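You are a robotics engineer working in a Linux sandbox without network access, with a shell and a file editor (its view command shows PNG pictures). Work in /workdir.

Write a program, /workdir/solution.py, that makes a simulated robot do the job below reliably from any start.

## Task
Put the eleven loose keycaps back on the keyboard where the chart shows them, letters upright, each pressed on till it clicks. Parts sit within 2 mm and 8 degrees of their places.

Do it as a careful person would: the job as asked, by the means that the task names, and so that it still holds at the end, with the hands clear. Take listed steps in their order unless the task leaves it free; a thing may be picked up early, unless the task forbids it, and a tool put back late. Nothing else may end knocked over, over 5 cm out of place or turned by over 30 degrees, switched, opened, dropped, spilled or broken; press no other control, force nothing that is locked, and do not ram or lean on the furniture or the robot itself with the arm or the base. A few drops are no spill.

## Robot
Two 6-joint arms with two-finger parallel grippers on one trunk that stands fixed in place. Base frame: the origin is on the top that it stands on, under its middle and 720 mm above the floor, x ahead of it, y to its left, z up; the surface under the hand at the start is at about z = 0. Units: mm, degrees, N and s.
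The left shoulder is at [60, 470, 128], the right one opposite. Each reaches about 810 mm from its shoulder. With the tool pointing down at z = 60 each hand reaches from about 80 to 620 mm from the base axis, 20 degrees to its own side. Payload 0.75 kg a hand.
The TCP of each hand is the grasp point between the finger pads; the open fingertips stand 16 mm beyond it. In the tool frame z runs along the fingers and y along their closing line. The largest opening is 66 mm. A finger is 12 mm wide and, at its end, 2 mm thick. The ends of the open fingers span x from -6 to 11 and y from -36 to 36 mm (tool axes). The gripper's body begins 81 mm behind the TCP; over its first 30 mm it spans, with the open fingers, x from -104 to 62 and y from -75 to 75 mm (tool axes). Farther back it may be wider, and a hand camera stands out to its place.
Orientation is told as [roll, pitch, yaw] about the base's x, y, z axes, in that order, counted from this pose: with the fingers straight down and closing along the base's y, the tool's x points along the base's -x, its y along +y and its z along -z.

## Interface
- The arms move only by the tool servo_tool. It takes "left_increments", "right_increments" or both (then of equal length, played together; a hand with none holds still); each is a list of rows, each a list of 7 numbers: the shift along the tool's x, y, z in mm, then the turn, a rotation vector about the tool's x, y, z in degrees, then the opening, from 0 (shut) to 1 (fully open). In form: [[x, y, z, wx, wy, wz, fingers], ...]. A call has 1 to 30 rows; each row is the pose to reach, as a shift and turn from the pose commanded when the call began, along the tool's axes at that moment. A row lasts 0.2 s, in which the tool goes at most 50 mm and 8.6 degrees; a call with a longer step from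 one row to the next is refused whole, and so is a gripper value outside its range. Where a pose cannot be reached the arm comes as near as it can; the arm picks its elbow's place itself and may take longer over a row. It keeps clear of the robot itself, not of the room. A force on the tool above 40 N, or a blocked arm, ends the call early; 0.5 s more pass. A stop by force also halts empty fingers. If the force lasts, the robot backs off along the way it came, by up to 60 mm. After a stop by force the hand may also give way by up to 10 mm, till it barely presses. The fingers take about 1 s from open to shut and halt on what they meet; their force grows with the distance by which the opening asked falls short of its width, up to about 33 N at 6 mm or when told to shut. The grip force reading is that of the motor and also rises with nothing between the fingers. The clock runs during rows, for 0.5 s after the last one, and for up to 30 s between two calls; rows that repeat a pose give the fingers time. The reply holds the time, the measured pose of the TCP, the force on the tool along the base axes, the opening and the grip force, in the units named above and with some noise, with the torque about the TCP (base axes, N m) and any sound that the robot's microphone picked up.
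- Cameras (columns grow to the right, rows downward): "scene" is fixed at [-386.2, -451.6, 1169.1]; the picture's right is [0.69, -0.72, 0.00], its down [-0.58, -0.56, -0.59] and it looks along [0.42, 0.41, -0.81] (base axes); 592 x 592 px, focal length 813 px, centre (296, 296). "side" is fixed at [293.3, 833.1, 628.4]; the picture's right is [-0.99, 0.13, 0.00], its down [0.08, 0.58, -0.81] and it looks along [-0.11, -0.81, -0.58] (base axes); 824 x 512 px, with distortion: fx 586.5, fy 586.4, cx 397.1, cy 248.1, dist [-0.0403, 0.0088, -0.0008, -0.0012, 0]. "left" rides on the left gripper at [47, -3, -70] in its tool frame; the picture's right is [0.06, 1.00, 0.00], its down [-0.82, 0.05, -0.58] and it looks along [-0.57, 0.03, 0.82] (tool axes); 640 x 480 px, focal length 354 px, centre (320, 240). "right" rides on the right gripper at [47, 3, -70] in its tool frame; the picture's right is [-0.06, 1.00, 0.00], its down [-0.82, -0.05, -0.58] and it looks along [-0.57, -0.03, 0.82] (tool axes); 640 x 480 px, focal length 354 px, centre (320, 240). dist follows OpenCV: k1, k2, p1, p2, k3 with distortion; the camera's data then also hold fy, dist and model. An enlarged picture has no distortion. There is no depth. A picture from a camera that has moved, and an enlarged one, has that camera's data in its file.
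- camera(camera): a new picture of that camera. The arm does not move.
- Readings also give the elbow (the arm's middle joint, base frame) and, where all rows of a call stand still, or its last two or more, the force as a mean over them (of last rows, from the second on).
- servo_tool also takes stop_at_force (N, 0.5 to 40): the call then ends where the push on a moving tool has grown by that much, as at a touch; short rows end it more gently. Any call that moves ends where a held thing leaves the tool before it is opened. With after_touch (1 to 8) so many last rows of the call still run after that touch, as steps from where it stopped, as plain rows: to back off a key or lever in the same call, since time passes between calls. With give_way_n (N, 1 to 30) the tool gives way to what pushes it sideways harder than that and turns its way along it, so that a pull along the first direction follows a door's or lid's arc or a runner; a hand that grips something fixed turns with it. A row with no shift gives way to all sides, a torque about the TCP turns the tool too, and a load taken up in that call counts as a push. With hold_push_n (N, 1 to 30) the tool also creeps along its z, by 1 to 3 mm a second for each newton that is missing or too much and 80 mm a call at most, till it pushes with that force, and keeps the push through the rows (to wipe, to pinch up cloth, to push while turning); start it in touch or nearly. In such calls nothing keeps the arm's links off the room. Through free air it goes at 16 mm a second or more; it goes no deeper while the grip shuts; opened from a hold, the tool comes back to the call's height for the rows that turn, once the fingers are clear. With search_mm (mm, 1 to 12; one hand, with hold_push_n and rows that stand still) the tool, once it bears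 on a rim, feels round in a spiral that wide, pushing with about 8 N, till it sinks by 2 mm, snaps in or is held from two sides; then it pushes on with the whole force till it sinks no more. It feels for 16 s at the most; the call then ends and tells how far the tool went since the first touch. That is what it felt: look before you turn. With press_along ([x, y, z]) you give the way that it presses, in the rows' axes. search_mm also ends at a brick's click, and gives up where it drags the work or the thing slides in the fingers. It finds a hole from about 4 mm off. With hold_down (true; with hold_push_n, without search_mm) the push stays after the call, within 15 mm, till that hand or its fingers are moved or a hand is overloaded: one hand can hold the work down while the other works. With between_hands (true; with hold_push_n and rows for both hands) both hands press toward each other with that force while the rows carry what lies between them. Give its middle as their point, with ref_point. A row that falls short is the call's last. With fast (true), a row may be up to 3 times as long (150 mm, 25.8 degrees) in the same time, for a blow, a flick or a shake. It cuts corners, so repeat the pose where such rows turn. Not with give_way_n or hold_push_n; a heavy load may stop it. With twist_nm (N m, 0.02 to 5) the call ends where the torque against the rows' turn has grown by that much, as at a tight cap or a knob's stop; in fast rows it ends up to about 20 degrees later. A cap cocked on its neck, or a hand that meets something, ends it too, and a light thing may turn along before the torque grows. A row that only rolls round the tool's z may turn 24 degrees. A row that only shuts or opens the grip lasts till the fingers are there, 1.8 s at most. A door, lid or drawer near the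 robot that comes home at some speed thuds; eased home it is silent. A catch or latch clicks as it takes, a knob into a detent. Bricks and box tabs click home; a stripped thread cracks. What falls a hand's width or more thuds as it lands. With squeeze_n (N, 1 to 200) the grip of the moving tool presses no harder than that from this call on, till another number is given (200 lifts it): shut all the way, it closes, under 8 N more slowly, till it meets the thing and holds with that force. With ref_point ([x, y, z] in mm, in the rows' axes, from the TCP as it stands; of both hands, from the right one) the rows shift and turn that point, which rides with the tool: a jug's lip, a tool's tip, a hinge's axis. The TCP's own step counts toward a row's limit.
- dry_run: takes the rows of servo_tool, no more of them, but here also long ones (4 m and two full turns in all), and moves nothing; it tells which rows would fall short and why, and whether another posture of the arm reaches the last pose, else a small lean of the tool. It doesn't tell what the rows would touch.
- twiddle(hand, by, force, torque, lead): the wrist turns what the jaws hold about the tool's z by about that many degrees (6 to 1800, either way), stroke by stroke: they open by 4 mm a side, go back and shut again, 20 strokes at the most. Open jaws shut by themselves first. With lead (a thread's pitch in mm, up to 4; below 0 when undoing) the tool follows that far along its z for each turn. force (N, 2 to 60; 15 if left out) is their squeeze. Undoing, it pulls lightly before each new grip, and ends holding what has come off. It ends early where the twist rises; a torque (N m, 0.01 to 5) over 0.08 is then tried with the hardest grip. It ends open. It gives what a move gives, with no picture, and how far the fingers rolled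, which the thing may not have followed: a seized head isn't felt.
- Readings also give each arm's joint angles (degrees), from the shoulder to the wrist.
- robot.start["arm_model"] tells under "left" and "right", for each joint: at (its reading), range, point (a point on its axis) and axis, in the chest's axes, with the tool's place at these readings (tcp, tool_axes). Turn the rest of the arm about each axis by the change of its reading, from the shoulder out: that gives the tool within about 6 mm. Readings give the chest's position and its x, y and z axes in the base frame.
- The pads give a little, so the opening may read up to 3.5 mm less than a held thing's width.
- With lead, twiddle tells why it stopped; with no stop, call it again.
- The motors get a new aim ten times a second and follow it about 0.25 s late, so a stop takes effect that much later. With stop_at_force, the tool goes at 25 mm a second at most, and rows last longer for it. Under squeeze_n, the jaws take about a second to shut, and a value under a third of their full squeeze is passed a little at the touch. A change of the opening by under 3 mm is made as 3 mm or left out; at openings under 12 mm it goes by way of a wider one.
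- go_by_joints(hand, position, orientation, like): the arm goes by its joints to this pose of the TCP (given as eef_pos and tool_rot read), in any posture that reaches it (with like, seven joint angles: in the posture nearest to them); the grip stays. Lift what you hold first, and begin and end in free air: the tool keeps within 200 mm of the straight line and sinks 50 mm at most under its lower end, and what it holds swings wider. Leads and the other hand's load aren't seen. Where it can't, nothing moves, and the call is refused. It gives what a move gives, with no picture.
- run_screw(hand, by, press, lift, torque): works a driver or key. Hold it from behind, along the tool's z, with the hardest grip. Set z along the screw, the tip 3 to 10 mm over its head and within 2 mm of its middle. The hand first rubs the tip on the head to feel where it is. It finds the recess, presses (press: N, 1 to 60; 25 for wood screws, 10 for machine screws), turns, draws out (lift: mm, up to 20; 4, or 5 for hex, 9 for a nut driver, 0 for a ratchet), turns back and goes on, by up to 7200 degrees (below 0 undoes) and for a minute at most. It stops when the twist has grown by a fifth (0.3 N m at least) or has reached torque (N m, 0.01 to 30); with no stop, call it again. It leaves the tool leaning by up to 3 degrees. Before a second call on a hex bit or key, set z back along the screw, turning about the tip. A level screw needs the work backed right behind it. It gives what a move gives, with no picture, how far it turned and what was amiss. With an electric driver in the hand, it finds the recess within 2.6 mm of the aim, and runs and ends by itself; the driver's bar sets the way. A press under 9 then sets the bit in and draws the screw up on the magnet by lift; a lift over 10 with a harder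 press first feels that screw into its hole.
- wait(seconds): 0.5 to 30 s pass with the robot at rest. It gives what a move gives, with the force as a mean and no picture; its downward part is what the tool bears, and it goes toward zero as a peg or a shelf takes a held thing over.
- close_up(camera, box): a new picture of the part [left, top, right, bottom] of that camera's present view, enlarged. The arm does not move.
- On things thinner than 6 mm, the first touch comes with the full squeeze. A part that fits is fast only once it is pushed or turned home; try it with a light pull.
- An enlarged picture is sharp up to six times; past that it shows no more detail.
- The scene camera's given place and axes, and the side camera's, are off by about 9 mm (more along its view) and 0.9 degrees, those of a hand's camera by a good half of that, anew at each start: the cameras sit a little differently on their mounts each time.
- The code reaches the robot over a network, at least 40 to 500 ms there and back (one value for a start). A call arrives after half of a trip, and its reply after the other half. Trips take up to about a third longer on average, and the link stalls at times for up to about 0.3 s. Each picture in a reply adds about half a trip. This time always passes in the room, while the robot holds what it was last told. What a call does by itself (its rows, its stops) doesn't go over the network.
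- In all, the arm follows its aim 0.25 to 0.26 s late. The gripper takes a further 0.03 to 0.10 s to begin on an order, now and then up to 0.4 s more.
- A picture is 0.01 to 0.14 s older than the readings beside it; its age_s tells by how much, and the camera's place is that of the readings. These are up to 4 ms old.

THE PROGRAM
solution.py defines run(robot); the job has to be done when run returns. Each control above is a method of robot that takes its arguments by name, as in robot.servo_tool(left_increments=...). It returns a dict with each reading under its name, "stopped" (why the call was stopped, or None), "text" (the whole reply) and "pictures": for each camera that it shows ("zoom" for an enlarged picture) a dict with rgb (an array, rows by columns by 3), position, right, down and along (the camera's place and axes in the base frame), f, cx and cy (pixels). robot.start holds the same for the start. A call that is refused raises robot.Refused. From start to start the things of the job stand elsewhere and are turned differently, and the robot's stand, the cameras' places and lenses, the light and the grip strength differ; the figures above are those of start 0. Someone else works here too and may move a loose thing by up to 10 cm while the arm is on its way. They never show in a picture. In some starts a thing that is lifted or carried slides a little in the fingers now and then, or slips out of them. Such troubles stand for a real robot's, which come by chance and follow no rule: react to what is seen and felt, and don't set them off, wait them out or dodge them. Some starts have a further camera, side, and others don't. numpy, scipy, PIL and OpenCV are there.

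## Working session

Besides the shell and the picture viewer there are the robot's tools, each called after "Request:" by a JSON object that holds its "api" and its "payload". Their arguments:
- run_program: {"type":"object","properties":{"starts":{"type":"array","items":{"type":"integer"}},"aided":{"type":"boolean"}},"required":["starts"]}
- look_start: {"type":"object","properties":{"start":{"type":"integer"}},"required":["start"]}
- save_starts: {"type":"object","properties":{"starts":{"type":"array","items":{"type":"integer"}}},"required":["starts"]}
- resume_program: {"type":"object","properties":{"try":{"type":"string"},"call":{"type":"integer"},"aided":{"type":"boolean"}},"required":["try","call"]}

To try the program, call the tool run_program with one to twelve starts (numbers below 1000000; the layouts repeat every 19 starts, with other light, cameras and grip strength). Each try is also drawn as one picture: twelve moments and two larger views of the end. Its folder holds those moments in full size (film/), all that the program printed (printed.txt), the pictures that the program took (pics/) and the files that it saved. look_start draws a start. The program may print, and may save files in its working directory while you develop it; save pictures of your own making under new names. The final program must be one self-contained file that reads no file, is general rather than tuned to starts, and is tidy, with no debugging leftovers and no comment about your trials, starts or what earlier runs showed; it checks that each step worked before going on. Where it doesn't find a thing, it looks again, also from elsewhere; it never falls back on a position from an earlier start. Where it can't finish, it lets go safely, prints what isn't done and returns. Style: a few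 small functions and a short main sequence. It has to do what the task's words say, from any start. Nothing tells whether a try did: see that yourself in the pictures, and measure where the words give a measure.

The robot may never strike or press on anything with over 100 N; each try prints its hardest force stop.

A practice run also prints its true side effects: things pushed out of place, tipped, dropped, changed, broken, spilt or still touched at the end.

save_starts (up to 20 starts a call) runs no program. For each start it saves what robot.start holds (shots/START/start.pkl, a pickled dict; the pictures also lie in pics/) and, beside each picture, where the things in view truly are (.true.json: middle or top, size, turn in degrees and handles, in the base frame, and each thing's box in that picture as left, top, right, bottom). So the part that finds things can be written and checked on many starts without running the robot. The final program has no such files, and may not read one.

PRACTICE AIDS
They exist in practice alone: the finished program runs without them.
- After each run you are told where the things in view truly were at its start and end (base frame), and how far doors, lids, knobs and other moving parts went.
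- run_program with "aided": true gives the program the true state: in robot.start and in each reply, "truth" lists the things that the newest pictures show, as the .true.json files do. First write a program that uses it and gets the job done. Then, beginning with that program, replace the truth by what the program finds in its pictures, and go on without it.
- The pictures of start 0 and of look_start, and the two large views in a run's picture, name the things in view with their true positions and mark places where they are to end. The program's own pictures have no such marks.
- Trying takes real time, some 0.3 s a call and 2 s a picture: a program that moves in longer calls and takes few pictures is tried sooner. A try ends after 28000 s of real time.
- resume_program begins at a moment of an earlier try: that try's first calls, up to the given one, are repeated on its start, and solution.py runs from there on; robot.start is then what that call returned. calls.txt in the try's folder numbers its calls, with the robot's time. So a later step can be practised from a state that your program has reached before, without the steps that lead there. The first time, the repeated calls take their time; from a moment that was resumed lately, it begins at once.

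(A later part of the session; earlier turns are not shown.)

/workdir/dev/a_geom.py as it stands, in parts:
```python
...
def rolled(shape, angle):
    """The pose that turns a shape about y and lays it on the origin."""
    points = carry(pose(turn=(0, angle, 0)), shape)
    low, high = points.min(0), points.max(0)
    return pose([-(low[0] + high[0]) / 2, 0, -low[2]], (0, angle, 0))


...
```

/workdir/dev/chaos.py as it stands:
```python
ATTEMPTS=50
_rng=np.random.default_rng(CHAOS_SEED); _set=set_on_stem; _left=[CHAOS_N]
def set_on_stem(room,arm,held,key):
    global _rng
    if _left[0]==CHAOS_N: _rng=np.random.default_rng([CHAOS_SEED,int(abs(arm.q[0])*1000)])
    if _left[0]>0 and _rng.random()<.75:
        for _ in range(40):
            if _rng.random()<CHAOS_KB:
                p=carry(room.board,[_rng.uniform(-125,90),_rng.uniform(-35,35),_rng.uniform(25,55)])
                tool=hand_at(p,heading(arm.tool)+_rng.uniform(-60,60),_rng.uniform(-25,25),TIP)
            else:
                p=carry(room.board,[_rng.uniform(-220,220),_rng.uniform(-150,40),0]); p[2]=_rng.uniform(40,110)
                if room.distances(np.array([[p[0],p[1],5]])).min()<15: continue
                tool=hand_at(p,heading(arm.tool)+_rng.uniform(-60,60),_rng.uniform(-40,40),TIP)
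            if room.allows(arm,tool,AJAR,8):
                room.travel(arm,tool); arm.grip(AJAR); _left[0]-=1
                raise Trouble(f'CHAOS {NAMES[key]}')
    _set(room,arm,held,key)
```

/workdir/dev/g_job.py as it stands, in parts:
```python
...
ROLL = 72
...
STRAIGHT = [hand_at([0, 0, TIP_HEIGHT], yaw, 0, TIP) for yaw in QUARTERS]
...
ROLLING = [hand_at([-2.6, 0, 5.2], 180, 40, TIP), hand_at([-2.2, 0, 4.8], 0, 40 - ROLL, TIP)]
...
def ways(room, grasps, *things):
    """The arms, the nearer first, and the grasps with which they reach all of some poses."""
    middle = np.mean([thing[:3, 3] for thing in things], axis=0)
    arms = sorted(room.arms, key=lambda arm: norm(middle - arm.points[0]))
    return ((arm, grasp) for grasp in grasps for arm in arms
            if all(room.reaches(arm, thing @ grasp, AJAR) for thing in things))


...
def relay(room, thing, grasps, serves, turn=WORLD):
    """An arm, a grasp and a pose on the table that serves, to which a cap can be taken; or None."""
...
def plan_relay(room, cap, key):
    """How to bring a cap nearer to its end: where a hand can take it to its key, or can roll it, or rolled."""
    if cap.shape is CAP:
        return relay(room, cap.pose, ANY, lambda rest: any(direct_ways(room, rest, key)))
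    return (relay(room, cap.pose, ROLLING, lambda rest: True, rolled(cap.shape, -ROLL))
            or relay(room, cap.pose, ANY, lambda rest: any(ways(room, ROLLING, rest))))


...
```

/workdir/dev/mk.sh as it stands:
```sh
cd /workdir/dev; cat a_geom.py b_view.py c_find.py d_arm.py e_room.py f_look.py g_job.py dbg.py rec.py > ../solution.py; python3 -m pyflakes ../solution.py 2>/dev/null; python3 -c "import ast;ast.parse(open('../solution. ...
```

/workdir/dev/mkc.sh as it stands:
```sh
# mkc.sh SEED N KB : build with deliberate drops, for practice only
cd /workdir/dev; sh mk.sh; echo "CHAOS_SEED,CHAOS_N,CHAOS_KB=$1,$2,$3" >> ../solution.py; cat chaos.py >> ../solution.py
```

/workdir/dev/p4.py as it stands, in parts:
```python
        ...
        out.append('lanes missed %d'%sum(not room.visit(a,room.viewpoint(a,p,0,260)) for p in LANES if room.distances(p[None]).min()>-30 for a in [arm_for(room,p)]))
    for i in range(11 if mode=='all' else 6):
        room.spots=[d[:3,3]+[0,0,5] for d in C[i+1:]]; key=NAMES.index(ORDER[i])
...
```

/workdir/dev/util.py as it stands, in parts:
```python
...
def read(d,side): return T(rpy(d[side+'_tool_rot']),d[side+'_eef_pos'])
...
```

```bash
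cd /workdir/dev; sed -i "s/for i in range(11 if mode=='all' else 6):/for i in range(len(C) if mode=='all' else 6):/" p4.py; cat lay.py; (timeout 550 python3 p4.py 1 all 0 1 2 3 4 5 6 7 8 9 > /tmp/pa.txt 2>&1 &  timeout 550 python3 p4.py 1 all 10 11 12 13 14 15 16 17 18 > /tmp/pb.txt 2>&1; wait); cat /tmp/pa.txt /tmp/pb.txt
```

```text
import re,json,numpy as np,glob,pickle
def layout(n):
    T=json.load(open(f'/workdir/shots/{n}/pics/000_scene.true.json'))['things']
    caps=[t for t in T if t['name']=='keycap']; kb=[t for t in T if t['name']=='keyboard'][0]; ch=[t for t in T if t['name']=='layout chart'][0]
    return caps,kb,ch
if __name__=='__main__':
  for n in range(19):
    caps,kb,ch=layout(n); P=np.array([c['centre'][:2] for c in caps])
    d=np.linalg.norm(np.c_[P[:,0]-60,abs(P[:,1])-470],axis=1)
    print(n,len(caps),kb['centre'][:2],ch['centre'][:2],ch['yaw'],'shoulder',d.min().round(),d.max().round(),'pole',np.linalg.norm(P,axis=1).min().round(),'x',P[:,0].min(),P[:,0].max(),'|y|',abs(P[:,1]).min(),abs(P[:,1]).max())
0 12s max 1s over True -0.94 lanes missed 0 m . . m . . m . . m m
1 8s max 1s over True -0.94 lanes missed 0 . . . m . . m . . m v
2 11s max 3s over True -0.94 lanes missed 0 v . . m . m . . . m
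3 8s max 1s over True -0.98 lanes missed 0 lv . . . . . . v . mv .
4 22s max 5s over True -0.98 lanes missed 0 vmv . lv vlv . . lv v . . v
5 8s max 1s over True -0.94 lanes missed 0 . . . m . . m . . m .
6 7s max 2s over True -0.98 lanes missed 0 m . . . . . . . . . .
7 8s max 1s over True -0.98 lanes missed 2 m . . l . . v . . . .
8 15s max 3s over True -0.98 lanes missed 1 mv . lv . . . lv . v mv vlv
9 8s max 1s over True -0.98 lanes missed 0 . . . m . . m . . m .
10 13s max 3s over True -0.98 lanes missed 1 mv . . . . . mv . . mv .
11 14s max 5s over True -0.98 lanes missed 1 mv lv . . . . . v lv . .
12 12s max 5s over True -0.98 lanes missed 0 vl l . . . . . . v . .
13 14s max 3s over True -1.00 lanes missed 1 mv . lv . v . lv . v . lv
14 8s max 1s over True -0.94 lanes missed 0 . . . m . . m . . m .
15 12s max 3s over True -0.98 lanes missed 0 vmv . . . . . v v . mv .
16 10s max 2s over True -0.98 lanes missed 0 v . . m l . m . . m v
17 10s max 1s over True -0.94 lanes missed 0 m . . m . . m . . m .
18 10s max 2s over True -0.94 lanes missed 0 m . . . . . m l . m .
```

```bash
cd /workdir/dev; python3 - <<'E'
s=open('g_job.py').read()
s=s.replace("""    return (relay(room, cap.pose, ROLLING, lambda rest: True, rolled(cap.shape, -ROLL))
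""","""    return (relay(room, cap.pose, ROLLING, lambda rest: any(ways(room, STRAIGHT, rest)), rolled(cap.shape, -ROLL))
""")
open('g_job.py','w').write(s)
E
(timeout 550 python3 p4.py 1 tip 0 1 2 3 4 5 6 7 8 9 > /tmp/pa.txt 2>&1 &  timeout 550 python3 p4.py 1 tip 10 11 12 13 14 15 16 17 18 > /tmp/pb.txt 2>&1; wait); cat /tmp/pa.txt /tmp/pb.txt
```

```text
0 23s max 8s lR R lRmR lR mR RmR
1 92s max 22s lR mR mRmR lR lR RmR
2 36s max 12s R mR mRmR mR mR mRmR
3 77s max 20s mRvl mvR mvRmvR R lvR RmvR
4 71s max 26s mvRv lvRv RvmvRv [[ 495. -114.] d49/6 no way v] lvRv vlvRvmvRvmv
5 25s max 9s mR R mRmR vmR [[ 373. -121.] d13/5 no way ] lRmR
6 45s max 13s R [[141. 374.] d24/3 no way ] mRvmRvl mRvl lRvl mRvmRvl
7 59s max 16s mRvl mRvl mRvmRvl [[364. -60.] d18/5 no way ] lRvl mRvmRvl
8 100s max 34s R vR [[171.  33.] d17/5 no way ] vmR lR lRmR
9 12s max 3s R R RmR mR mR RmR
10 72s max 19s lvRv mvRv lvRvmvRv Rv mvRv RmvRv
11 83s max 26s lRvlv Rvlv mvRmvR Rv mvR RvlRvlv
12 15s max 5s R R lRmR lR R RmR
13 76s max 31s Rv vmRv mvRmRv [[ 85. 352.] d19/3 no way v] [[172.  52.] d16/5 no way ] RvmRv
14 56s max 12s lR vmR RmR vmR mR mRmR
15 104s max 31s lvR mvR lRvlRvlv [[514. -71.] d13/6 no way v] lRv lvRvlRvlv
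16 39s max 16s lR R lRmR R R RmR
17 26s max 12s R R lRmR R lR mRmR
18 22s max 6s lR vmR lRmR mR lR RmR
```

```bash
cd /workdir/dev; sh mkc.sh 2 6 0.3; cat tr.sh; tail -5 ../solution.py
```

```text
# tr.sh RUN : troubles of a batch
for d in /workdir/runs/$1_*; do echo "== $(basename $d) $(grep -c '^try' $d/out.txt) tries $(grep -c '^held' $d/out.txt) held $(grep '^spots' $d/out.txt | head -1) $(grep '^LEFT' $d/out.txt)"; grep -A0 'TROUBLE\|Error\|Trouble:\|Refused' $d/out.txt | sed 's/TROUBLE //; s/ (the readings.*one//; s/; the commanded pose is now the measured one//; s/stopped in row//; s/the force on the tool passed its limit/force/' | cut -c1-${2:-110} | uniq -w 30 | head -${3:-14}; done
                tool=hand_at(p,heading(arm.tool)+_rng.uniform(-60,60),_rng.uniform(-40,40),TIP)
            if room.allows(arm,tool,AJAR,8):
                room.travel(arm,tool); arm.grip(AJAR); _left[0]-=1
                raise Trouble(f'CHAOS {NAMES[key]}')
    _set(room,arm,held,key)
```

Request:
{"api": "run_program", "payload": {"starts": [9,18], "aided": true}}

```text
start 9: the program ran to its end; ended at 1673 s after 1114 calls; force stops 0; side effects: none; picture: runs/017_start9/film.png
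truly, at the start (base frame, mm): keycap middle [216.0, -86.0, 5.0], turned -51.0 degrees; keycap middle [499.0, 347.0, 5.0], turned 127.0 degrees; keycap middle [371.0, 358.0, 5.0], turned 141.0 degrees; keycap middle [411.0, -160.0, 5.0], turned -61.0 degrees; keycap middle [492.0, -352.0, 5.0], turned -97.0 degrees; keycap middle [405.0, 298.0, 5.0], turned -89.0 degrees; keycap middle [245.0, -252.0, 5.0], turned -82.0 degrees; keycap middle [287.0, 318.0, 5.0], turned -125.0 degrees; keycap middle [242.0, 169.0, 5.0], turned 116.0 degrees; keycap middle [424.0, -259.0, 5.0], turned 23.0 degrees; keycap middle [301.0, -148.0, 5.0], turned 107.0 degrees; keyboard middle [342.0, 40.0, 16.0], turned -90.0 degrees; layout chart middle [577.0, 61.0, 89.0], turned -81.0 degrees
truly, at the end (base frame, mm): keycap middle [216.0, -86.0, 5.0], turned -51.0 degrees; keycap middle [499.0, 347.0, 5.0], turned 127.0 degrees; keycap middle [371.0, 358.0, 5.0], turned 141.0 degrees; keycap middle [411.0, -160.0, 5.0], turned -61.0 degrees; keycap middle [492.0, -352.0, 5.0], turned -97.0 degrees; keycap middle [405.0, 298.0, 5.0], turned -89.0 degrees; keycap middle [223.0, 52.0, 5.0], turned -89.0 degrees; keycap middle [287.0, 318.0, 5.0], turned -125.0 degrees; keycap middle [242.0, 169.0, 5.0], turned 116.0 degrees; keycap middle [424.0, -259.0, 5.0], turned 23.0 degrees; keycap middle [301.0, -148.0, 5.0], turned 107.0 degrees; keyboard middle [342.0, 40.0, 16.0], turned -90.0 degrees

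start 18: the program ran to its end; ended at 3214 s after 1817 calls; force stops 0; side effects: none; picture: runs/017_start18/film.png
truly, at the start (base frame, mm): keycap middle [404.0, -212.0, 5.0], turned 153.0 degrees; keycap middle [411.0, 316.0, 5.0], turned 31.0 degrees; keycap middle [230.0, 381.0, 5.0], turned -105.0 degrees; keycap middle [446.0, 95.0, 5.0], turned 2.0 degrees; keycap middle [433.0, -321.0, 5.0], turned -115.0 degrees; keycap middle [416.0, 262.0, 5.0], turned -47.0 degrees; keycap middle [297.0, -304.0, 5.0], turned -136.0 degrees; keycap middle [165.0, 342.0, 5.0], turned -50.0 degrees; keycap middle [133.0, 119.0, 5.0], turned 111.0 degrees; keycap middle [477.0, -252.0, 5.0], turned 105.0 degrees; keycap middle [213.0, -68.0, 5.0], turned 30.0 degrees; keyboard middle [342.0, 40.0, 16.0], turned -90.0 degrees; layout chart middle [568.0, 41.0, 89.0], turned -96.0 degrees
truly, at the end (base frame, mm): keycap middle [361.0, 145.0, 27.0], turned -91.0 degrees; keycap middle [361.0, 107.0, 27.0], turned -90.0 degrees; keycap middle [361.0, 88.0, 27.0], turned -89.0 degrees; keycap middle [361.0, 50.0, 27.0], turned -91.0 degrees; keycap middle [169.0, 509.0, 8.0], turned 5.0 degrees; keycap middle [342.0, 140.0, 27.0], turned -90.0 degrees; keycap middle [342.0, 83.0, 27.0], turned -90.0 degrees; keycap middle [342.0, 64.0, 27.0], turned -90.0 degrees; keycap middle [342.0, 7.0, 27.0], turned -90.0 degrees; keycap middle [323.0, 93.0, 27.0], turned -90.0 degrees; keycap middle [323.0, 55.0, 27.0], turned -92.0 degrees; keyboard middle [342.0, 40.0, 16.0], turned -90.0 degrees
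```

```bash
cd /workdir/dev; head -c 3500 ../runs/017_start9/out.txt; echo; echo ......; grep -v '^ ' ../runs/017_start18/out.txt | cut -c1-120 | head -120
```

```text
mount 1 1.0
arm 6 [341.2 36.38 -90.13] [0. -0.13 -0.07 1.25 -0.15 -0.57] 11
mount 1 0.99
arm 6 [341.34 36.97 -90.14] [0.08 0.18 -0.09 -1.1 0.92 -2.5 ] 11
kb (10, array([-0.29, 0.14, 0.67, -0.05, 0.21, 0.07]), 25, 24)
spots 11 11 719
cap F [242.7 -254.69 0.02 -81.91] [0.99 0.85]
relay right [0. 0. 90.] [220. 25. 0. 0. 0. -90.]
down True [-0.82 0.76 -0.45] [0.6 0. 3. ]
cap F [220.18 23.42 0.37 -90.18] [0.99 0.86]
direct left 90
down True [0.88 -0.46 -0.03] [0.5 -0.6 1.7]
held [-0.06 1.39 2.35 0.27] 17.1
TROUBLE CHAOS F 98 [345. 117. 69.] 28.2
kb (8, array([-0.02, 0.03, -0.08, -0.04, 0.1 , 0.08]), 25, 24)
check  ? QEA [-55.39 17.91 9.5 ] 0.84 0 106
kb (8, array([-0.42, -0.32, 0.03, -0.1 , -0.18, -0.05]), 23, 22)
down True [-0.18 0. -1.32] [-0.5 0.5 0.9]
lift_off [-55.39 17.91 9.5 ] 0.0
kb (9, array([0.08, -0.02, -0.11, -0.06, 0.14, 0.05]), 25, 24)
check  ? QE [-55.54 17.17 9.5 ] 0.76 1 122
kb (7, array([-0.23, -0.37, 0.23, 0.06, -0.16, -0.02]), 23, 22)
down True [-0.59 -0.14 0.28] [-1.8 2.4 -0.8]
TROUBLE stopped in row 2 (left hand): the held thing left the tool; the commanded pose is now the measured one 134 [358. 92. 64.] 0.0
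kb (9, array([-0.06, 0.23, -0.24, -0.03, 0.1 , 0.05]), 25, 24)
check  ? QE [-54.87 17.71 9.5 ] 0.77 2 143
kb (4, array([-0.43, -0.64, 0.29, 0.26, -0.13, 0.06]), 11, 10)
down True [0.21 -0.3 -1.25] [0.7 -0.4 2.3]
lift_off [-54.87 17.71 9.5 ] 17.1
spots 11 11 719
cap Q [442.51 107.42 9.02 97.55] [0.54 0.54]
tipped [445. 100.] (array([442.43, 107.39, 0.07, 7.58]), False) 1.0 161
cap Q [442.13 107.62 9.21 97.62] [0.55 0.54]
tipped [445. 100.] (array([442.11, 107.83, -0.71, 7.61]), False) 0.85 163
relay left [0. 0. 90.] [220. 50. 0. 0. 0. -90.]
down True [0.08 0.25 -0.51] [0.5 -1. 2.6]
cap Q [219.45 49.17 9.25 0.59] [0.54 0.54]
tipped [220. 50.] (array([219.36, 49.18, 0.37, 0.57]), False) 1.0 184
cap Q [219.24 49.23 8.48 -179.51] [0.55 0.54]
tipped [220. 50.] (array([219.28, 49.02, 0.33, 0.57]), False) 1.0 186
relay left [0. 0. 90.] [220. 50. 0. 0. 0. -90.]
down True [0.78 -0. -1.05] [-0.2 -0.5 2.3]
cap Q [220.83 50.72 7.83 90.3 ] [0.54 0.53]
tipped [220. 50.] (array([220.53, 50.71, 0.39, -0.25]), False) 1.0 201
cap Q [220.49 50.72 9.62 179.76] [0.54 0.52]
tipped [220. 50.] (array([220.49, 50.66, 0.51, -0.24]), False) 1.0 203
relay left [0. 0. 90.] [220. 50. 0. 0. 0. -90.]
down True [0.69 0.86 -0.3 ] [1.3 -1.4 -2.4]
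cap Q [223.57 49.76 9.8 90.58] [0.54 0.54]
tipped [220. 50.] (array([223.53, 49.75, 0.59, 0.59]), False) 1.0 224
cap Q [223.46 49.74 9.31 90.48] [0.55 0.53]
tipped [220. 50.] (array([223.45, 49.67, 0.25, 0.49]), False) 1.0 226
relay left [0. 0. 90.] [220. 50. 0. 0. 0. -90.]
down True [0.14 0.61 -0.68] [0.1 0.5 2.6]
cap Q [219.66 50.35 8.12 90.61] [0.55 0.54]
tipped [220. 50.] (array([219.39, 50.36, 0.36, 0.25]), False) 1.0 242
cap Q [219.26 50.44 9.49 -179.85] [0.55 0.53]
tipped [220. 50.] (array([219.27, 50.37, 0.45, 0.16]), False) 1.0 244
relay left [0. 0. 90.] [220. 50. 0. 0. 0. -90.]
down True [-0.8 -0.15 0.23] [-0.6 -0.7 2.1]
cap Q [220.69 49.48 9.69 89.91] [0.55 0.54]
tipped [220. 50.] (array([220.62, 49.48, 0.6 , -0.1 ]), False) 1.0 260
cap Q [220.5 49.33 9.64 179.85] [0.54 0.54]
tipped [220. 50.] (array([220.5 , 49.27, 0.55, -0.14]), False) 1.0 262
relay left [0. 0. 90.] [220. 50. 0. 0. 0. -90.]
down True [-0.62 0.55 -1.19] [1.1 -0.6 2.6]
cap Q [219.03 50.27 9.21 -0.26] [0.54 0.53]
tipped [220. 50.] (array([218.91, 50.28, 0.54, -0.24]), False) 1.0 278
cap Q [218.7 50.13 9.47 179.72] [0.54 0.54]
tipped
......
mount 1 0.94
arm 5 [342.91 48.08 -88.9 ] [0. -0.12 0.22 -2.7 1.82 -2.73] 11
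mount 1 1.0
arm 6 [339.58 40.31 -89.43] [0.77 0.24 0.15 -3.4 0.65 1.5 ] 11
kb (11, array([-0.42, 0.06, 0.09, -0.12, 0.09, 0.03]), 25, 23)
spots 11 11 722
tipped [287. -295.] None 0.55 97
cap F [293.6 -303.07 -0.27 -135.53] [1. 0.86]
relay right [0. 0. 90.] [220. 50. 0. 0. 0. -90.]
down True [-0.67 -0.62 0.68] [1.2 1. 1.5]
cap F [218.77 48.52 0.85 -89.98] [1. 0.85]
direct left 90
down True [-0.43 -0.57 -0.19] [0.5 -0.1 1.4]
held [0.04 -0.12 1.03 -0.19] 16.8
kb (7, array([-0.17, -0.08, 0.12, -0.07, -0.16, 0.01]), 12, 12)
hold 1.0 0.0 16.8
try False 7.3 [2.02 0.51 7.84 0.08 -0.35 0.01] [5. -6.4 -1.4]
kb (6, array([0.14, -0.22, 0.42, 0.26, -0.05, -0.05]), 11, 11)
TROUBLE the cap does not sit on its stem 147 [338. 83. 72.] 18.8
kb (10, array([-0.23, -0.02, 0.31, -0.15, 0.11, 0.03]), 25, 23)
check  ? F [-34.81 -1.13 9.5 ] 0.76 0 153
kb (9, array([-0.15, 0.08, -0.13, 0.11, -0.25, -0.02]), 14, 14)
down True [-0.42 0.55 -0.45] [-0.2 -0.5 2.2]
down True [0.84 -0.63 -0.29] [4.5 -8. 0.8]
lift_off [-34.81 -1.13 9.5 ] 0.0
kb (10, array([-0.35, 0.13, 0.34, -0.12, 0.1 , 0.02]), 25, 23)
check  ? F [-34.89 -1.15 9.5 ] 0.76 1 184
kb (9, array([-0.05, -0.37, -0.61, 0.09, -0.02, 0.01]), 11, 11)
down False [0. -0.6 0.23] [-2.7 3.2 0.1]
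down False [-0.29 1.02 -1.07] [1.8 -2.1 10. ]
TROUBLE stopped in row 2 (left hand): the held thing left the tool; the commanded pose is now the measured one 208 [337.
kb (10, array([-0.33, 0.01, 0.14, -0.15, 0.12, 0.02]), 25, 23)
check  ? F [-37.39 -1.54 9.5 ] 0.81 2 216
kb (5, array([-0.07, -0.18, -0.5 , 0.19, 0.14, 0.04]), 9, 9)
down False [-0.91 -0.99 -0.97] [2.8 -4.7 -2.1]
down True [0.31 0.49 -1.11] [1.8 -3.3 2.3]
TROUBLE stopped in row 2 (left hand): the held thing left the tool; the commanded pose is now the measured one 244 [338.
kb (10, array([-0.37, 0.09, 0.33, -0.15, 0.12, 0.04]), 25, 23)
check  ? F [-35.01 -1.03 9.5 ] 0.76 3 252
kb (8, array([-0.16, -0.06, -0.03, 0.18, -0.28, -0.02]), 14, 14)
down True [0.06 0.23 0.51] [0.7 0. 2.4]
TROUBLE stopped in row 2 (left hand): the held thing left the tool; the commanded pose is now the measured one 261 [337.
kb (10, array([-0.34, 0.07, 0.3 , -0.14, 0.09, 0. ]), 25, 23)
check  ? F [-34.83 -1.05 9.5 ] 0.76 4 269
kb (9, array([0.01, -0.31, -0.18, 0.16, -0.08, 0.02]), 11, 11)
down True [-0.88 -0.29 0.34] [-3.8 4.7 -0.5]
down True [0.87 0.83 -1.02] [2.6 -3.7 3.6]
lift_off [-34.83 -1.05 9.5 ] 0.0
kb (10, array([-0.41, 0.32, 0.41, -0.1 , 0.13, 0.03]), 25, 23)
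check  ? F [-34.81 -0.71 9.5 ] 0.76 5 300
kb (5, array([-0.14, -0.28, -0.76, 0.09, 0.1 , 0.03]), 9, 9)
down True [0.11 0.76 0.38] [-0.9 0.7 0.8]
TROUBLE stopped in row 2 (left hand): the held thing left the tool; the commanded pose is now the measured one 309 [337.
kb (10, array([-0.36, 0.46, 0.25, -0.15, 0.07, 0.01]), 25, 23)
check  ? F [-35.05 -1. 9.5 ] 0.76 6 317
kb (9, array([0.16, -0.19, 0.08, 0.12, -0.23, -0. ]), 14, 14)
down True [-0.19 0.69 0.09] [-0.3 -0.1 1.9]
down False [0.89 -1.22 0.28] [-2.3 1.1 1.9]
TROUBLE stopped in row 2 (left hand): the held thing left the tool; the commanded pose is now the measured one 345 [342.
kb (10, array([-0.54, 0.3 , 0.4 , -0.16, 0.1 , 0.01]), 26, 24)
check F ?  [-28.24 -2.33 9.5 ] 0.26 7 353
kb (7, array([0.11, -0.48, -0.21, 0.12, -0.14, 0.01]), 15, 15)
press F [-0.94 0.61 0.69] [-1.6 2.1 12. ] 1
spots 10 10 722
cap P [429.15 -321.81 -0.81 -114.53] [1. 0.87]
direct right 90
down False [0.04 1.58 -1.41] [0.3 0.5 -2.6]
held [0.06 -0.42 -1.73 -0.05] 14.8
TROUBLE CHAOS P 384 [205. -14. 79.] 27.8
kb (10, array([-0.44, 0.34, 0.32, -0.1 , 0.13, 0. ]), 26, 24)
check F ?  [-28.62 -1.95 9.5 ] 0.24 8 390
kb (9, array([-0.16, -0.48, -0.6 , 0.2 , 0.02, -0.01]), 13, 13)
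down True [-0.01 -0.8 -0.96] [-1.5 1.5 0.6]
lift_off [-28.62 -1.95 9.5 ] 0.0
kb (10, array([-0.21, 0.35, 0.24, -0.12, 0.11, 0.05]), 26, 24)
check F ?  [-28.92 -2.39 9.5 ] 0.2 9 410
kb (5, array([-0.13, -0.43, -0.61, 0.26, 0.17, 0.05]), 11, 11)
down True [-0.37 -0.49 -0.08] [0.3 -1.5 2.2]
lift_off [-28.92 -2.39 9.5 ] 0.0
kb (10, array([-0.34, 0.26, 0.07, -0.12, 0.1 , 0.03]), 26, 24)
check F ?  [-28.67 -2.02 9.5 ] 0.23 10 426
kb (8, array([-0.17, 0.08, 0.2 , 0.13, -0.21, -0.03]), 15, 15)
down False [0.62 0.74 1.23] [-1. 1.3 -0.2]
lift_off [-28.67 -2.02 9.5 ] 0.0
spots 9 10 722
cap Q [400.55 -212.38 -0.53 153.52] [0.92 0.61]
relay right [0. 0. 90.] [220. 50. 0. 0. 0. -90.]
down True [0.48 0.15 1.02] [4.2 2.9 -1.2]
cap Q [220.9 49.53 0.9 -90.15] [0.92 0.61]
direct left 90
down True [-0.43 -0.12 -0.99] [0.2 -0.6 2.4]
held [0.03 -0.71 -0.2 -0. ] 15.9
TROUBLE CHAOS Q 497 [344. 130. 64.] 27.8
kb (9, array([-0.33, 0.58, 0.39, -0.08, 0.12, -0.01]), 26, 24)
check F ? Q [-104.05 18.4 9.5 ] 0.84 11 505
kb (4, array([-0.02, -0.53, -0.44, 0.15, -0.16, 0.05]), 12, 11)
down True [0.28 -0.48 0.98] [1.5 -1.7 2.1]
lift_off [-104.05 18.4 9.5 ] 9.0
kb (10, array([-0.54, 0.14, 0.26, -0.13, 0.1 , 0.04]), 26, 24)
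check F ?  [-28.64 -2.1 9.5 ] 0.23 12 528
kb (5, array([-0.24, -0.31, -0.86, 0.33, 0.22, 0.03]), 11, 11)
down True [0.81 -0.27 0.87] [3.3 -3.2 9.3]
lift_off [-28.64 -2.1 9.5 ] 0.0
kb (10, array([-0.36, 0.62, 0.04, -0.09, 0.11, 0. ]), 26, 24)
check F ?  [-28.87 -1.8 9.5 ] 0.2 13 547
kb (9, array([-0.03, -0.38, 0.18, 0.14, -0.2 , 0.01]), 15, 15)
down False [-2.04 -0.11 0.36] [5.2 -5.9 -2.4]
lift_off [-28.87 -1.8 9.5 ] 0.0
spots 9 10 722
tipped [345. 225.] (array([349.28, 225.31, 0.75, 89.26]), True) 0.97 589
tipped [345. 225.] (array([349.16, 225.53, 1.16, 89.33]), True) 1.0 591
relay left [62. -0. 169.] [220. 59. 6. 56. -56. 77.]
down True [-0.55 -0.5 0.16] [4.5 -1.3 -3.2]
cap Q [220.23 48.86 0.77 91.96] [0.93 0.6 ]
direct left 90
down True [0.33 0.33 1.26] [1.6 -3.4 -2.6]
held [0.02 1.23 -0.72 0.12] 15.4
TROUBLE CHAOS Q 630 [212. 111. 84.] 27.5
kb (10, array([-0.21, 0.1 , 0.25, -0.1 , 0.14, 0.04]), 26, 24)
check F ?  [-28.42 -1.98 9.5 ] 0.25 14 637
```

```bash
cd /workdir/dev; grep -v '^ ' ../runs/017_start18/out.txt | grep -v '^kb\|^down\|^hold' | cut -c1-100 | sed -n '68,400p' | awk '{k=substr($0,1,8); if(k!=p) print; p=k}' | grep -v '^lift_off.*] 0.0' | head -130; cat lg.py st.py show.py
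```

```text
spots 9 10 722
cap B [210.41 -66.49 1.53 30.77] [1. 0.81]
direct left 90
held [0.03 1.36 -1.73 0.18] 14.8
TROUBLE CHAOS B 731 [355. 100. 84.] 27.8
check F ? R [-42.1 22.86 9.5 ] 0.66 17 738
lift_off [-42.1 22.86 9.5 ] 9.0
check F ?  [-28.93 -2.04 9.5 ] 0.2 18 768
check F ?  [-28.82 -1.75 9.5 ] 0.21 19 787
spots 9 10 722
tipped [445. 50.] (array([443.48, 51.25, 1.01, -88.78]), True) 0.98 828
relay left [0. 0. 0.] [220. 50. 0. 0. 0. -90.]
tipped [220. 50.] (array([220.77, 47.05, 0.67, -84.53]), True) 1.0 852
relay left [0. 32. 0.] [220. 84. 6. 56. -56. 77.]
cap B [220.62 76.57 0.86 -178.5 ] [1. 0.81]
direct left 90
held [0.02 1.34 1.27 0.13] 16.8
TROUBLE CHAOS B 892 [333. 4. 75.] 27.8
check F ?  [45.75 -10.12 9.5 ] 0.41 20 899
lift_off [45.75 -10.12 9.5 ] 17.1
check F ?  [-28.75 -2.23 9.5 ] 0.22 21 923
lift_off [-28.75 -2.23 9.5 ] 0.3
check F ?  [-28.86 -1.68 9.5 ] 0.21 22 942
spots 9 10 722
cap B [244.66 -1.84 0.35 -179.62] [1. 0.81]
direct left 90
held [0.01 0.69 1.41 -1. ] 17.1
try True 7.7 [0.38 0.07 7.55 0.04 -0.07 -0.26] [4.3 -6.9 -0.9]
press B [-0. -0.74 0.85] [0.9 -1.5 9.7] 1
cap C [473.55 -252.78 -0.94 105.1 ] [1. 0.87]
relay right [0. 0. 0.] [220. 50. 0. 0. 0. -90.]
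cap C [220.68 46.92 0.85 -90.11] [1. 0.87]
direct left 90
held [0.01 -0.18 0.64 0.38] 16.5
try True 6.9 [-1.02 -0.81 5.04 0.14 0.26 -0.03] [1.9 -3.2 2. ]
press C [-0.43 -0.07 0.95] [1.4 -0.8 8.5] 1
cap G [160.45 341.9 1.65 -49.52] [1. 0.87]
relay left [0. 15. 0.] [220. 50. 0. 0. 0. -90.]
cap G [219.59 48.01 0.69 -90.8 ] [1. 0.87]
direct left 90
held [-0.02 -1.03 -2.29 -0.24] 14.5
TROUBLE the cap does not sit well in the fingers 1112 [220. 51. 31.] 14.5
check BCF ?  [-28.85 -1.69 9.5 ] 0.21 23 1128
check BCF ?  [-28.82 -1.77 9.5 ] 0.21 24 1150
check BCF ?  [-28.7 -1.46 9.5 ] 0.23 25 1170
spots 7 8 722
cap G [218.76 48.5 0.49 -90.17] [1. 0.87]
direct left 90
held [0.05 -1.08 0.29 -0.2 ] 16.2
try True 6.6 [-0.09 0.43 7.66 0.13 -0.14 -0.05] [1.2 -1.4 2.1]
press G [0.45 -0.06 0.64] [-1.1 3.1 13. ] 1
cap R [224.8 380.35 1.07 -104.28] [1. 0.84]
direct left 90
held [0.02 1.78 0.2 0.15] 16.2
try True 6.5 [0.72 -0.03 7.58 -0.15 -0.29 -0.07] [0.3 -0.3 1.8]
press R [0.17 -1.06 1.19] [0.7 -0.5 9.8] 1
cap A [411.61 262.85 1.54 -46.67] [1. 0.51]
direct left 90
held [0.02 1.36 2.35 0.08] 17.1
TROUBLE CHAOS A 1278 [335. 19. 70.] 28.1
check BRFGC ?  [28.13 -10.96 9.5 ] 0.45 26 1286
lift_off [28.13 -10.96 9.5 ] 17.4
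check BRFGC ?  None 0.01 27 1307
spots 5 6 722
cap A [243.86 -2.99 0.27 -89.86] [1. 0.5]
direct left 90
held [0.01 -0.11 1.59 0.09] 16.8
try True 7.9 [1.26 -1.26 7.46 -0.36 -0.25 -0.34] [-3.5 2.4 1.6]
press A [-1.66 -0.44 1.28] [2.3 -1.6 14.7] 1
cap E [406.04 315.85 1.37 31.16] [0.99 0.82]
direct left 90
held [-0.01 -1.5 2.97 -0.16] 17.1
try False 8.3 [0.34 -0.37 8.22 0.03 0.09 -0.29] [0.9 -0.7 0.7]
press E [0.26 -0.82 0.85] [1.1 -0.9 11.8] 1
cap Y [442.94 95.73 1.16 2.77] [1. 0.36]
direct left 90
held [0.03 -0.88 0.57 -0.09] 16.5
try True 6.9 [0.49 0.1 8.2 0.07 -0.39 0.18] [1.1 -0.3 -0.2]
press Y [0.89 -2.72 0.94] [0.1 0.9 12.3] 1
cap K [125.48 123.32 0.63 120.64] [0.99 0.7 ]
direct left 90
held [0.05 0.66 -4.79 0.26] 13.9
TROUBLE the cap does not sit well in the fingers 1465 [125. 124. 30.] 13.9
check BERYAFGC ?  None 0.01 28 1480
spots 2 3 722
cap K [118.92 125.52 0.55 90.22] [1. 0.7]
direct left 90
held [0.04 0.62 1.09 -0.1 ] 16.8
try True 7.4 [0.27 0.15 6.65 -0.16 -0. 0.11] [-1.2 1.3 0.7]
press K [-0.2 0.21 0.82] [1.8 -3. 12.6] 1
tipped [181. 126.] (array([179.49, 126.03, 0.44, 67.43]), False) 1.0 1534
cap A [179.72 126.1 10.01 157.46] [0.53 0.45]
tipped [181. 126.] (array([179.72, 126.1 , 0.46, 67.46]), False) 1.0 1536
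relay left [62. -0. 169.] [220. 55. 7. 56. -56. 77.]
tipped [220. 55.] (array([219.07, 52.82, 0.03, 87.45]), True) 0.99 1560
relay left [0. 0. 90.] [220. 50. 0. 0. 0. -90.]
tipped [220. 50.] (array([222.49, 48.84, 0.58, -90.12]), True) 0.99 1582
relay left [0. 32. 0.] [220. 84. 6. 56. -56. 77.]
cap Q [220.61 75.09 1.26 -88.78] [0.92 0.6 ]
direct left 90
held [0.03 -1.33 -1.44 0. ] 14.8
TROUBLE the cap has turned in the fingers 1627 [358. 146. 57.] 14.8
check BERYAFGKC ?  None 0.07 29 1641
spots 1 2 722
cap Q [318.97 223.7 1.18 -90.09] [0.92 0.6 ]
direct left 90
held [0.01 -1.14 -1.93 0.03] 14.5
try True 4.4 [1.74 1.47 7.18 0.28 -0.43 0.05] [0.6 -1.3 0.2]
press Q [0.23 1.26 1.19] [2.2 -2.6 14.1] 1
check BQERYAFGKC ?  None 0.08 30 1729
spots 1 1 722
tipped [160. 513.] (array([162.91, 506.49, 1.28, -174.45]), True) 1.0 1754
TROUBLE no way [160. 513.]
tipped [160. 513.] (array([162.94, 506.36, 1.01, -174.27]), True) 1.0 1758
TROUBLE no way [160. 513.]
tipped [160. 513.] (array([162.83, 506.22, 1.14, -174.36]), True) 1.0 1762
TROUBLE no way [160. 513.]
tipped [160. 513.] (array([162.79, 506.4 , 1.09, -174.25]), True) 1.0 1766
TROUBLE no way [160. 513.]
tipped [160. 513.] (array([162.8 , 506.33, 1.13, -174.32]), True) 1.0 1770
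TROUBLE no way [160. 513.]
tipped [160. 513.] (array([162.97, 505.98, 1. , -174.27]), True) 1.0 1774
TROUBLE no way [160. 513.]
tipped [160. 513.] (array([162.77, 506.15, 1.3 , -174.29]), True) 1.0 1778
TROUBLE no way [160. 513.]
tipped [160. 513.] (array([162.97, 506.14, 0.87, -174.27]), True) 1.0 1782
TROUBLE no way [160. 513.]
tipped [160. 513.] (array([162.69, 506.08, 0.95, -174.33]), True) 1.0 1786
TROUBLE no way [160. 513.]
tipped [160. 513.] (array([162.89, 506.24, 0.89, -174.26]), True) 1.0 1790
import util,sys,numpy as np
L=util.load(sys.argv[1])
for r in sys.argv[2:]:
    a,b=map(int,r.split('-'))
    for i in range(a,min(b+1,len(L))):
        n,kw,d=L[i]
        if n=='servo_tool':
            s='left' if 'left_increments' in kw else 'right'
            rows=kw[s+'_increments']
            print(i,s[0],len(rows),'op%.0f'%(rows[-1][6]*66),'t%.1f'%d['clock'],np.array(d[s+'_eef_pos']),np.round(d[s+'_tool_rot']),'gap',d[s+'_finger_gap'],'gf',d[s+'_grip_force'],'F',np.round(d[s+'_ft_force']),d['stopped'] or '',d.get('heard',''),{k:v for k,v in kw.items() if 'incr' not in k} or '')
        else: print(i,n,kw)
    print()
import pickle,sys,cv2,numpy as np
rows=[]
for arg in sys.argv[1:]:
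    run,idx=arg.split(':'); S=pickle.load(open(f'../runs/{run}/state.pkl','rb'))
    def im(p): return cv2.cvtColor(np.uint8(np.clip(np.exp(np.nan_to_num(p.astype(np.float32),nan=-3))*170,0,255)),cv2.COLOR_GRAY2BGR)[::-1]
    for i in idx.split(','):
        if i=='r': rows.append(np.hstack([im(S['plan'])]*2)); continue
        p,c,m=S['stray'][int(i)]; a=im(p).copy(); b=a.copy(); b[c[::-1]]=(0,0,255); cv2.putText(a,f'{i} {m:.2f}',(4,16),0,.6,(0,255,0),2); rows.append(np.hstack([a,b]))
cv2.imwrite('/tmp/a.png',np.vstack(rows))
import util,sys,cv2,numpy as np
# show.py run cols width idx...  (the last picture at or before each log index)
L=util.load(sys.argv[1]); cols,w=int(sys.argv[2]),int(sys.argv[3]); ims=[]
for i in map(int,sys.argv[4:]):
    i=min(i,len(L)-1)
    while not L[i][2]['pictures']: i-=1
    im=cv2.resize(util.pic(L[i][2])['rgb'][...,::-1],(w,w*3//4),interpolation=cv2.INTER_AREA); cv2.putText(im,str(i),(4,16),0,.6,(0,255,0),2); ims.append(im)
while len(ims)%cols: ims.append(ims[0]*0)
cv2.imwrite('/tmp/a.png',np.vstack([np.hstack(ims[i:i+cols]) for i in range(0,len(ims),cols)]))
```

```bash
cd /workdir/dev; cat util.py | head -40; cat replay.py; python3 lg.py 017_start18 126-147
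```

```text
import pickle,numpy as np,cv2,sys
from scipy.spatial.transform import Rotation as Rot
from scipy.optimize import least_squares
np.set_printoptions(precision=2,suppress=True,linewidth=180)
R0=np.diag([-1.,1,-1])
def rpy(r): return Rot.from_euler('xyz',r,degrees=True).as_matrix()@R0
def load(run):
    import glob
    d=glob.glob(f'/workdir/runs/{run}*')[0]
    return pickle.load(open(d+'/log.pkl','rb'))
def pic(d):
    p=dict(next(iter(d['pictures'].values()))); p['rgb']=cv2.imdecode(p['rgb'],1); return p
def T(R,p):
    M=np.eye(4); M[:3,:3]=R; M[:3,3]=p; return M
def campose(p): 
    R=np.array([p['right'],p['down'],p['along']]).T
    return T(Rot.from_matrix(R).as_matrix(),p['position'])
def Kof(p): return np.array([[p['f'],0,p['cx']],[0,p['f'],p['cy']],[0,0,1]])
def app(M,X): return np.asarray(X)@M[:3,:3].T+M[:3,3]
def proj(p,M,X):
    Y=app(M,X); return Y[...,:2]/Y[...,2:]*p['f']+[p['cx'],p['cy']]
def back(p,Mwc,uv,z):
    uv=np.atleast_2d(uv); d=np.c_[(uv-[p['cx'],p['cy']])/p['f'],np.ones(len(uv))]@Mwc[:3,:3].T
    return Mwc[:3,3]+d*((z-Mwc[2,3])/d[:,2])[:,None]
def ex(v): return T(Rot.from_rotvec(v[3:6]).as_matrix(),v[:3])
inv=np.linalg.inv
J6=[0,1,3,4,5,6]
class Kin:
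    def __init__(s,start,side):
        m=start['arm_model'][side]; s.at=np.array(m['at'])[J6]; s.pt=np.array(m['point'])[J6]; a=np.array(m['axis'])[J6]; s.ax=a/np.linalg.norm(a,axis=1)[:,None]
        s.M0=T(Rot.from_matrix(np.array(m['tool_axes']).T).as_matrix(),m['tcp']); s.C=T(np.array(start['chest axes']).T,start['chest position'])
    def fk(s,q,jac=False):
        M=s.C.copy(); A=[];P=[]
        for a,p,d in zip(s.ax,s.pt,np.radians(q-s.at)):
            A.append(M[:3,:3]@a);P.append(app(M,p))
            R=cv2.Rodrigues(a*d)[0]; M=M@T(R,p-R@p)
        M=M@s.M0
        if jac:
            A=np.array(A);P=np.array(P); return M,np.r_[np.cross(A,M[:3,3]-P).T*np.pi/180,A.T]
        return M
"""replay(run) re-runs a run's own solution.py on its log; gives the vision calls as (name, log index, args, result)."""
import util,glob,os,pickle,cv2,numpy as np
class Fake:
    def __init__(s,L):
        s.L=L; s.i=0; s.start=s.un(L[0][2]); s.log=[0]
    class Refused(Exception): pass
    def un(s,d):
        d=dict(d); d['pictures']={c:dict(p,rgb=cv2.imdecode(p['rgb'],1)) for c,p in d['pictures'].items()}; return d
    def __getattr__(s,name):
        def g(**kw):
            s.i+=1; s.log.append(0)
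            if s.i>=len(s.L) or s.L[s.i][0]!=name: raise SystemExit(f'diverged at {s.i}')
            return s.un(s.L[s.i][2])
        return g
def replay(run,names=('find_cap','find_keyboard','light_spots')):
    d=glob.glob(f'/workdir/runs/{run}*')[0]; L=pickle.load(open(d+'/log.pkl','rb'))
    ns={}; cwd=os.getcwd(); os.chdir('/tmp'); exec(open(d+'/solution.py').read(),ns); os.chdir(cwd)
    robot=Fake(L); calls=[]
    def wrap(n,f):
        def g(view,*a,**k):
            r=f(view,*a,**k); calls.append((n,robot.i,view.camera.copy(),a,k,r and tuple(r) if n!='light_spots' else r)); return r
        return g
    for n in names: ns[n]=wrap(n,ns[n])
    try: ns['body'](robot)
    except SystemExit as e: print(e)
    return L,calls
if __name__=='__main__':
    import sys
    L,calls=replay(sys.argv[1]); pickle.dump(calls,open(glob.glob(f'/workdir/runs/{sys.argv[1]}*')[0]+'/vision.pkl','wb')); print(len(calls))
126 l 1 op0 t247.7 [220.7  45.1  16.8] [-3.  2.  5.] gap 16.8 gf 7.0 F [-0.  2.  2.]   {'squeeze_n': 8}
127 l 2 op0 t249.0 [219.   47.1  25.1] [-2.  2.  5.] gap 16.8 gf 7.1 F [-0. -1. -3.]   
128 close_up {'camera': 'left', 'box': [232, 80, 444, 239]}
129 l 7 op0 t251.9 [344.4  79.6  75.2] [-3.  1.  5.] gap 16.8 gf 7.1 F [-2.  2.  1.]   
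130 camera {'camera': 'left'}
131 l 3 op0 t254.2 [342.7  78.2  56. ] [-4.  1.  5.] gap 16.8 gf 7.3 F [ 0. -2.  2.]   
132 close_up {'camera': 'left', 'box': [231, 80, 446, 241]}
133 l 1 op0 t256.0 [342.   79.9  49.2] [-4.  1.  5.] gap 16.8 gf 7.4 F [ 1. -0.  3.]   
134 l 1 op0 t257.1 [341.4  80.4  45.5] [-3.  2.  5.] gap 16.8 gf 7.1 F [-4.  4.  0.]   
135 l 2 op0 t258.5 [342.9  79.2  47.2] [-3.  1.  5.] gap 16.8 gf 7.3 F [ 4. -5. -2.]   
136 l 1 op0 t259.6 [342.8  79.   48.2] [-3.  1.  5.] gap 16.8 gf 7.4 F [ 2. -4. -2.]   
137 l 1 op0 t260.6 [343.1  79.   49.9] [-3.  1.  5.] gap 16.8 gf 7.5 F [ 3. -5. -2.]   
138 l 1 op0 t261.7 [343.   81.5  49.9] [-3.  2.  5.] gap 16.8 gf 7.4 F [-1.  2. -1.]   
139 l 1 op0 t262.7 [343.5  81.   48.2] [-3.  2.  5.] gap 16.8 gf 7.3 F [-3.  4.  1.]   
140 l 1 op0 t263.8 [344.6  79.4  48.2] [-3.  1.  5.] gap 16.8 gf 7.0 F [ 0.  2. -0.]   
141 l 1 op0 t264.9 [344.5  79.3  47.4] [-3.  1.  5.] gap 16.8 gf 6.7 F [ 2. -1.  1.]   
142 l 1 op0 t266.0 [342.1  80.5  47.5] [-3.  2.  5.] gap 16.8 gf 7.4 F [-1.  0. -2.]   
143 l 1 op0 t267.1 [343.6  77.8  47.8] [-4.  1.  5.] gap 16.8 gf 7.5 F [ 5. -6. -1.]   
144 l 1 op19 t268.8 [343.3  77.4  48. ] [-4.  1.  5.] gap 18.8 gf 0.1 F [ 3. -4. -1.]   
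145 l 3 op19 t270.4 [341.3  79.   71. ] [-3.  2.  5.] gap 18.8 gf 0.0 F [ 0.  0. -3.]   
146 camera {'camera': 'left'}
147 l 13 op19 t274.9 [317.5 396.1 232.7] [-4. -1.  3.] gap 18.8 gf 0.0 F [ 3. -1.  2.]   
```

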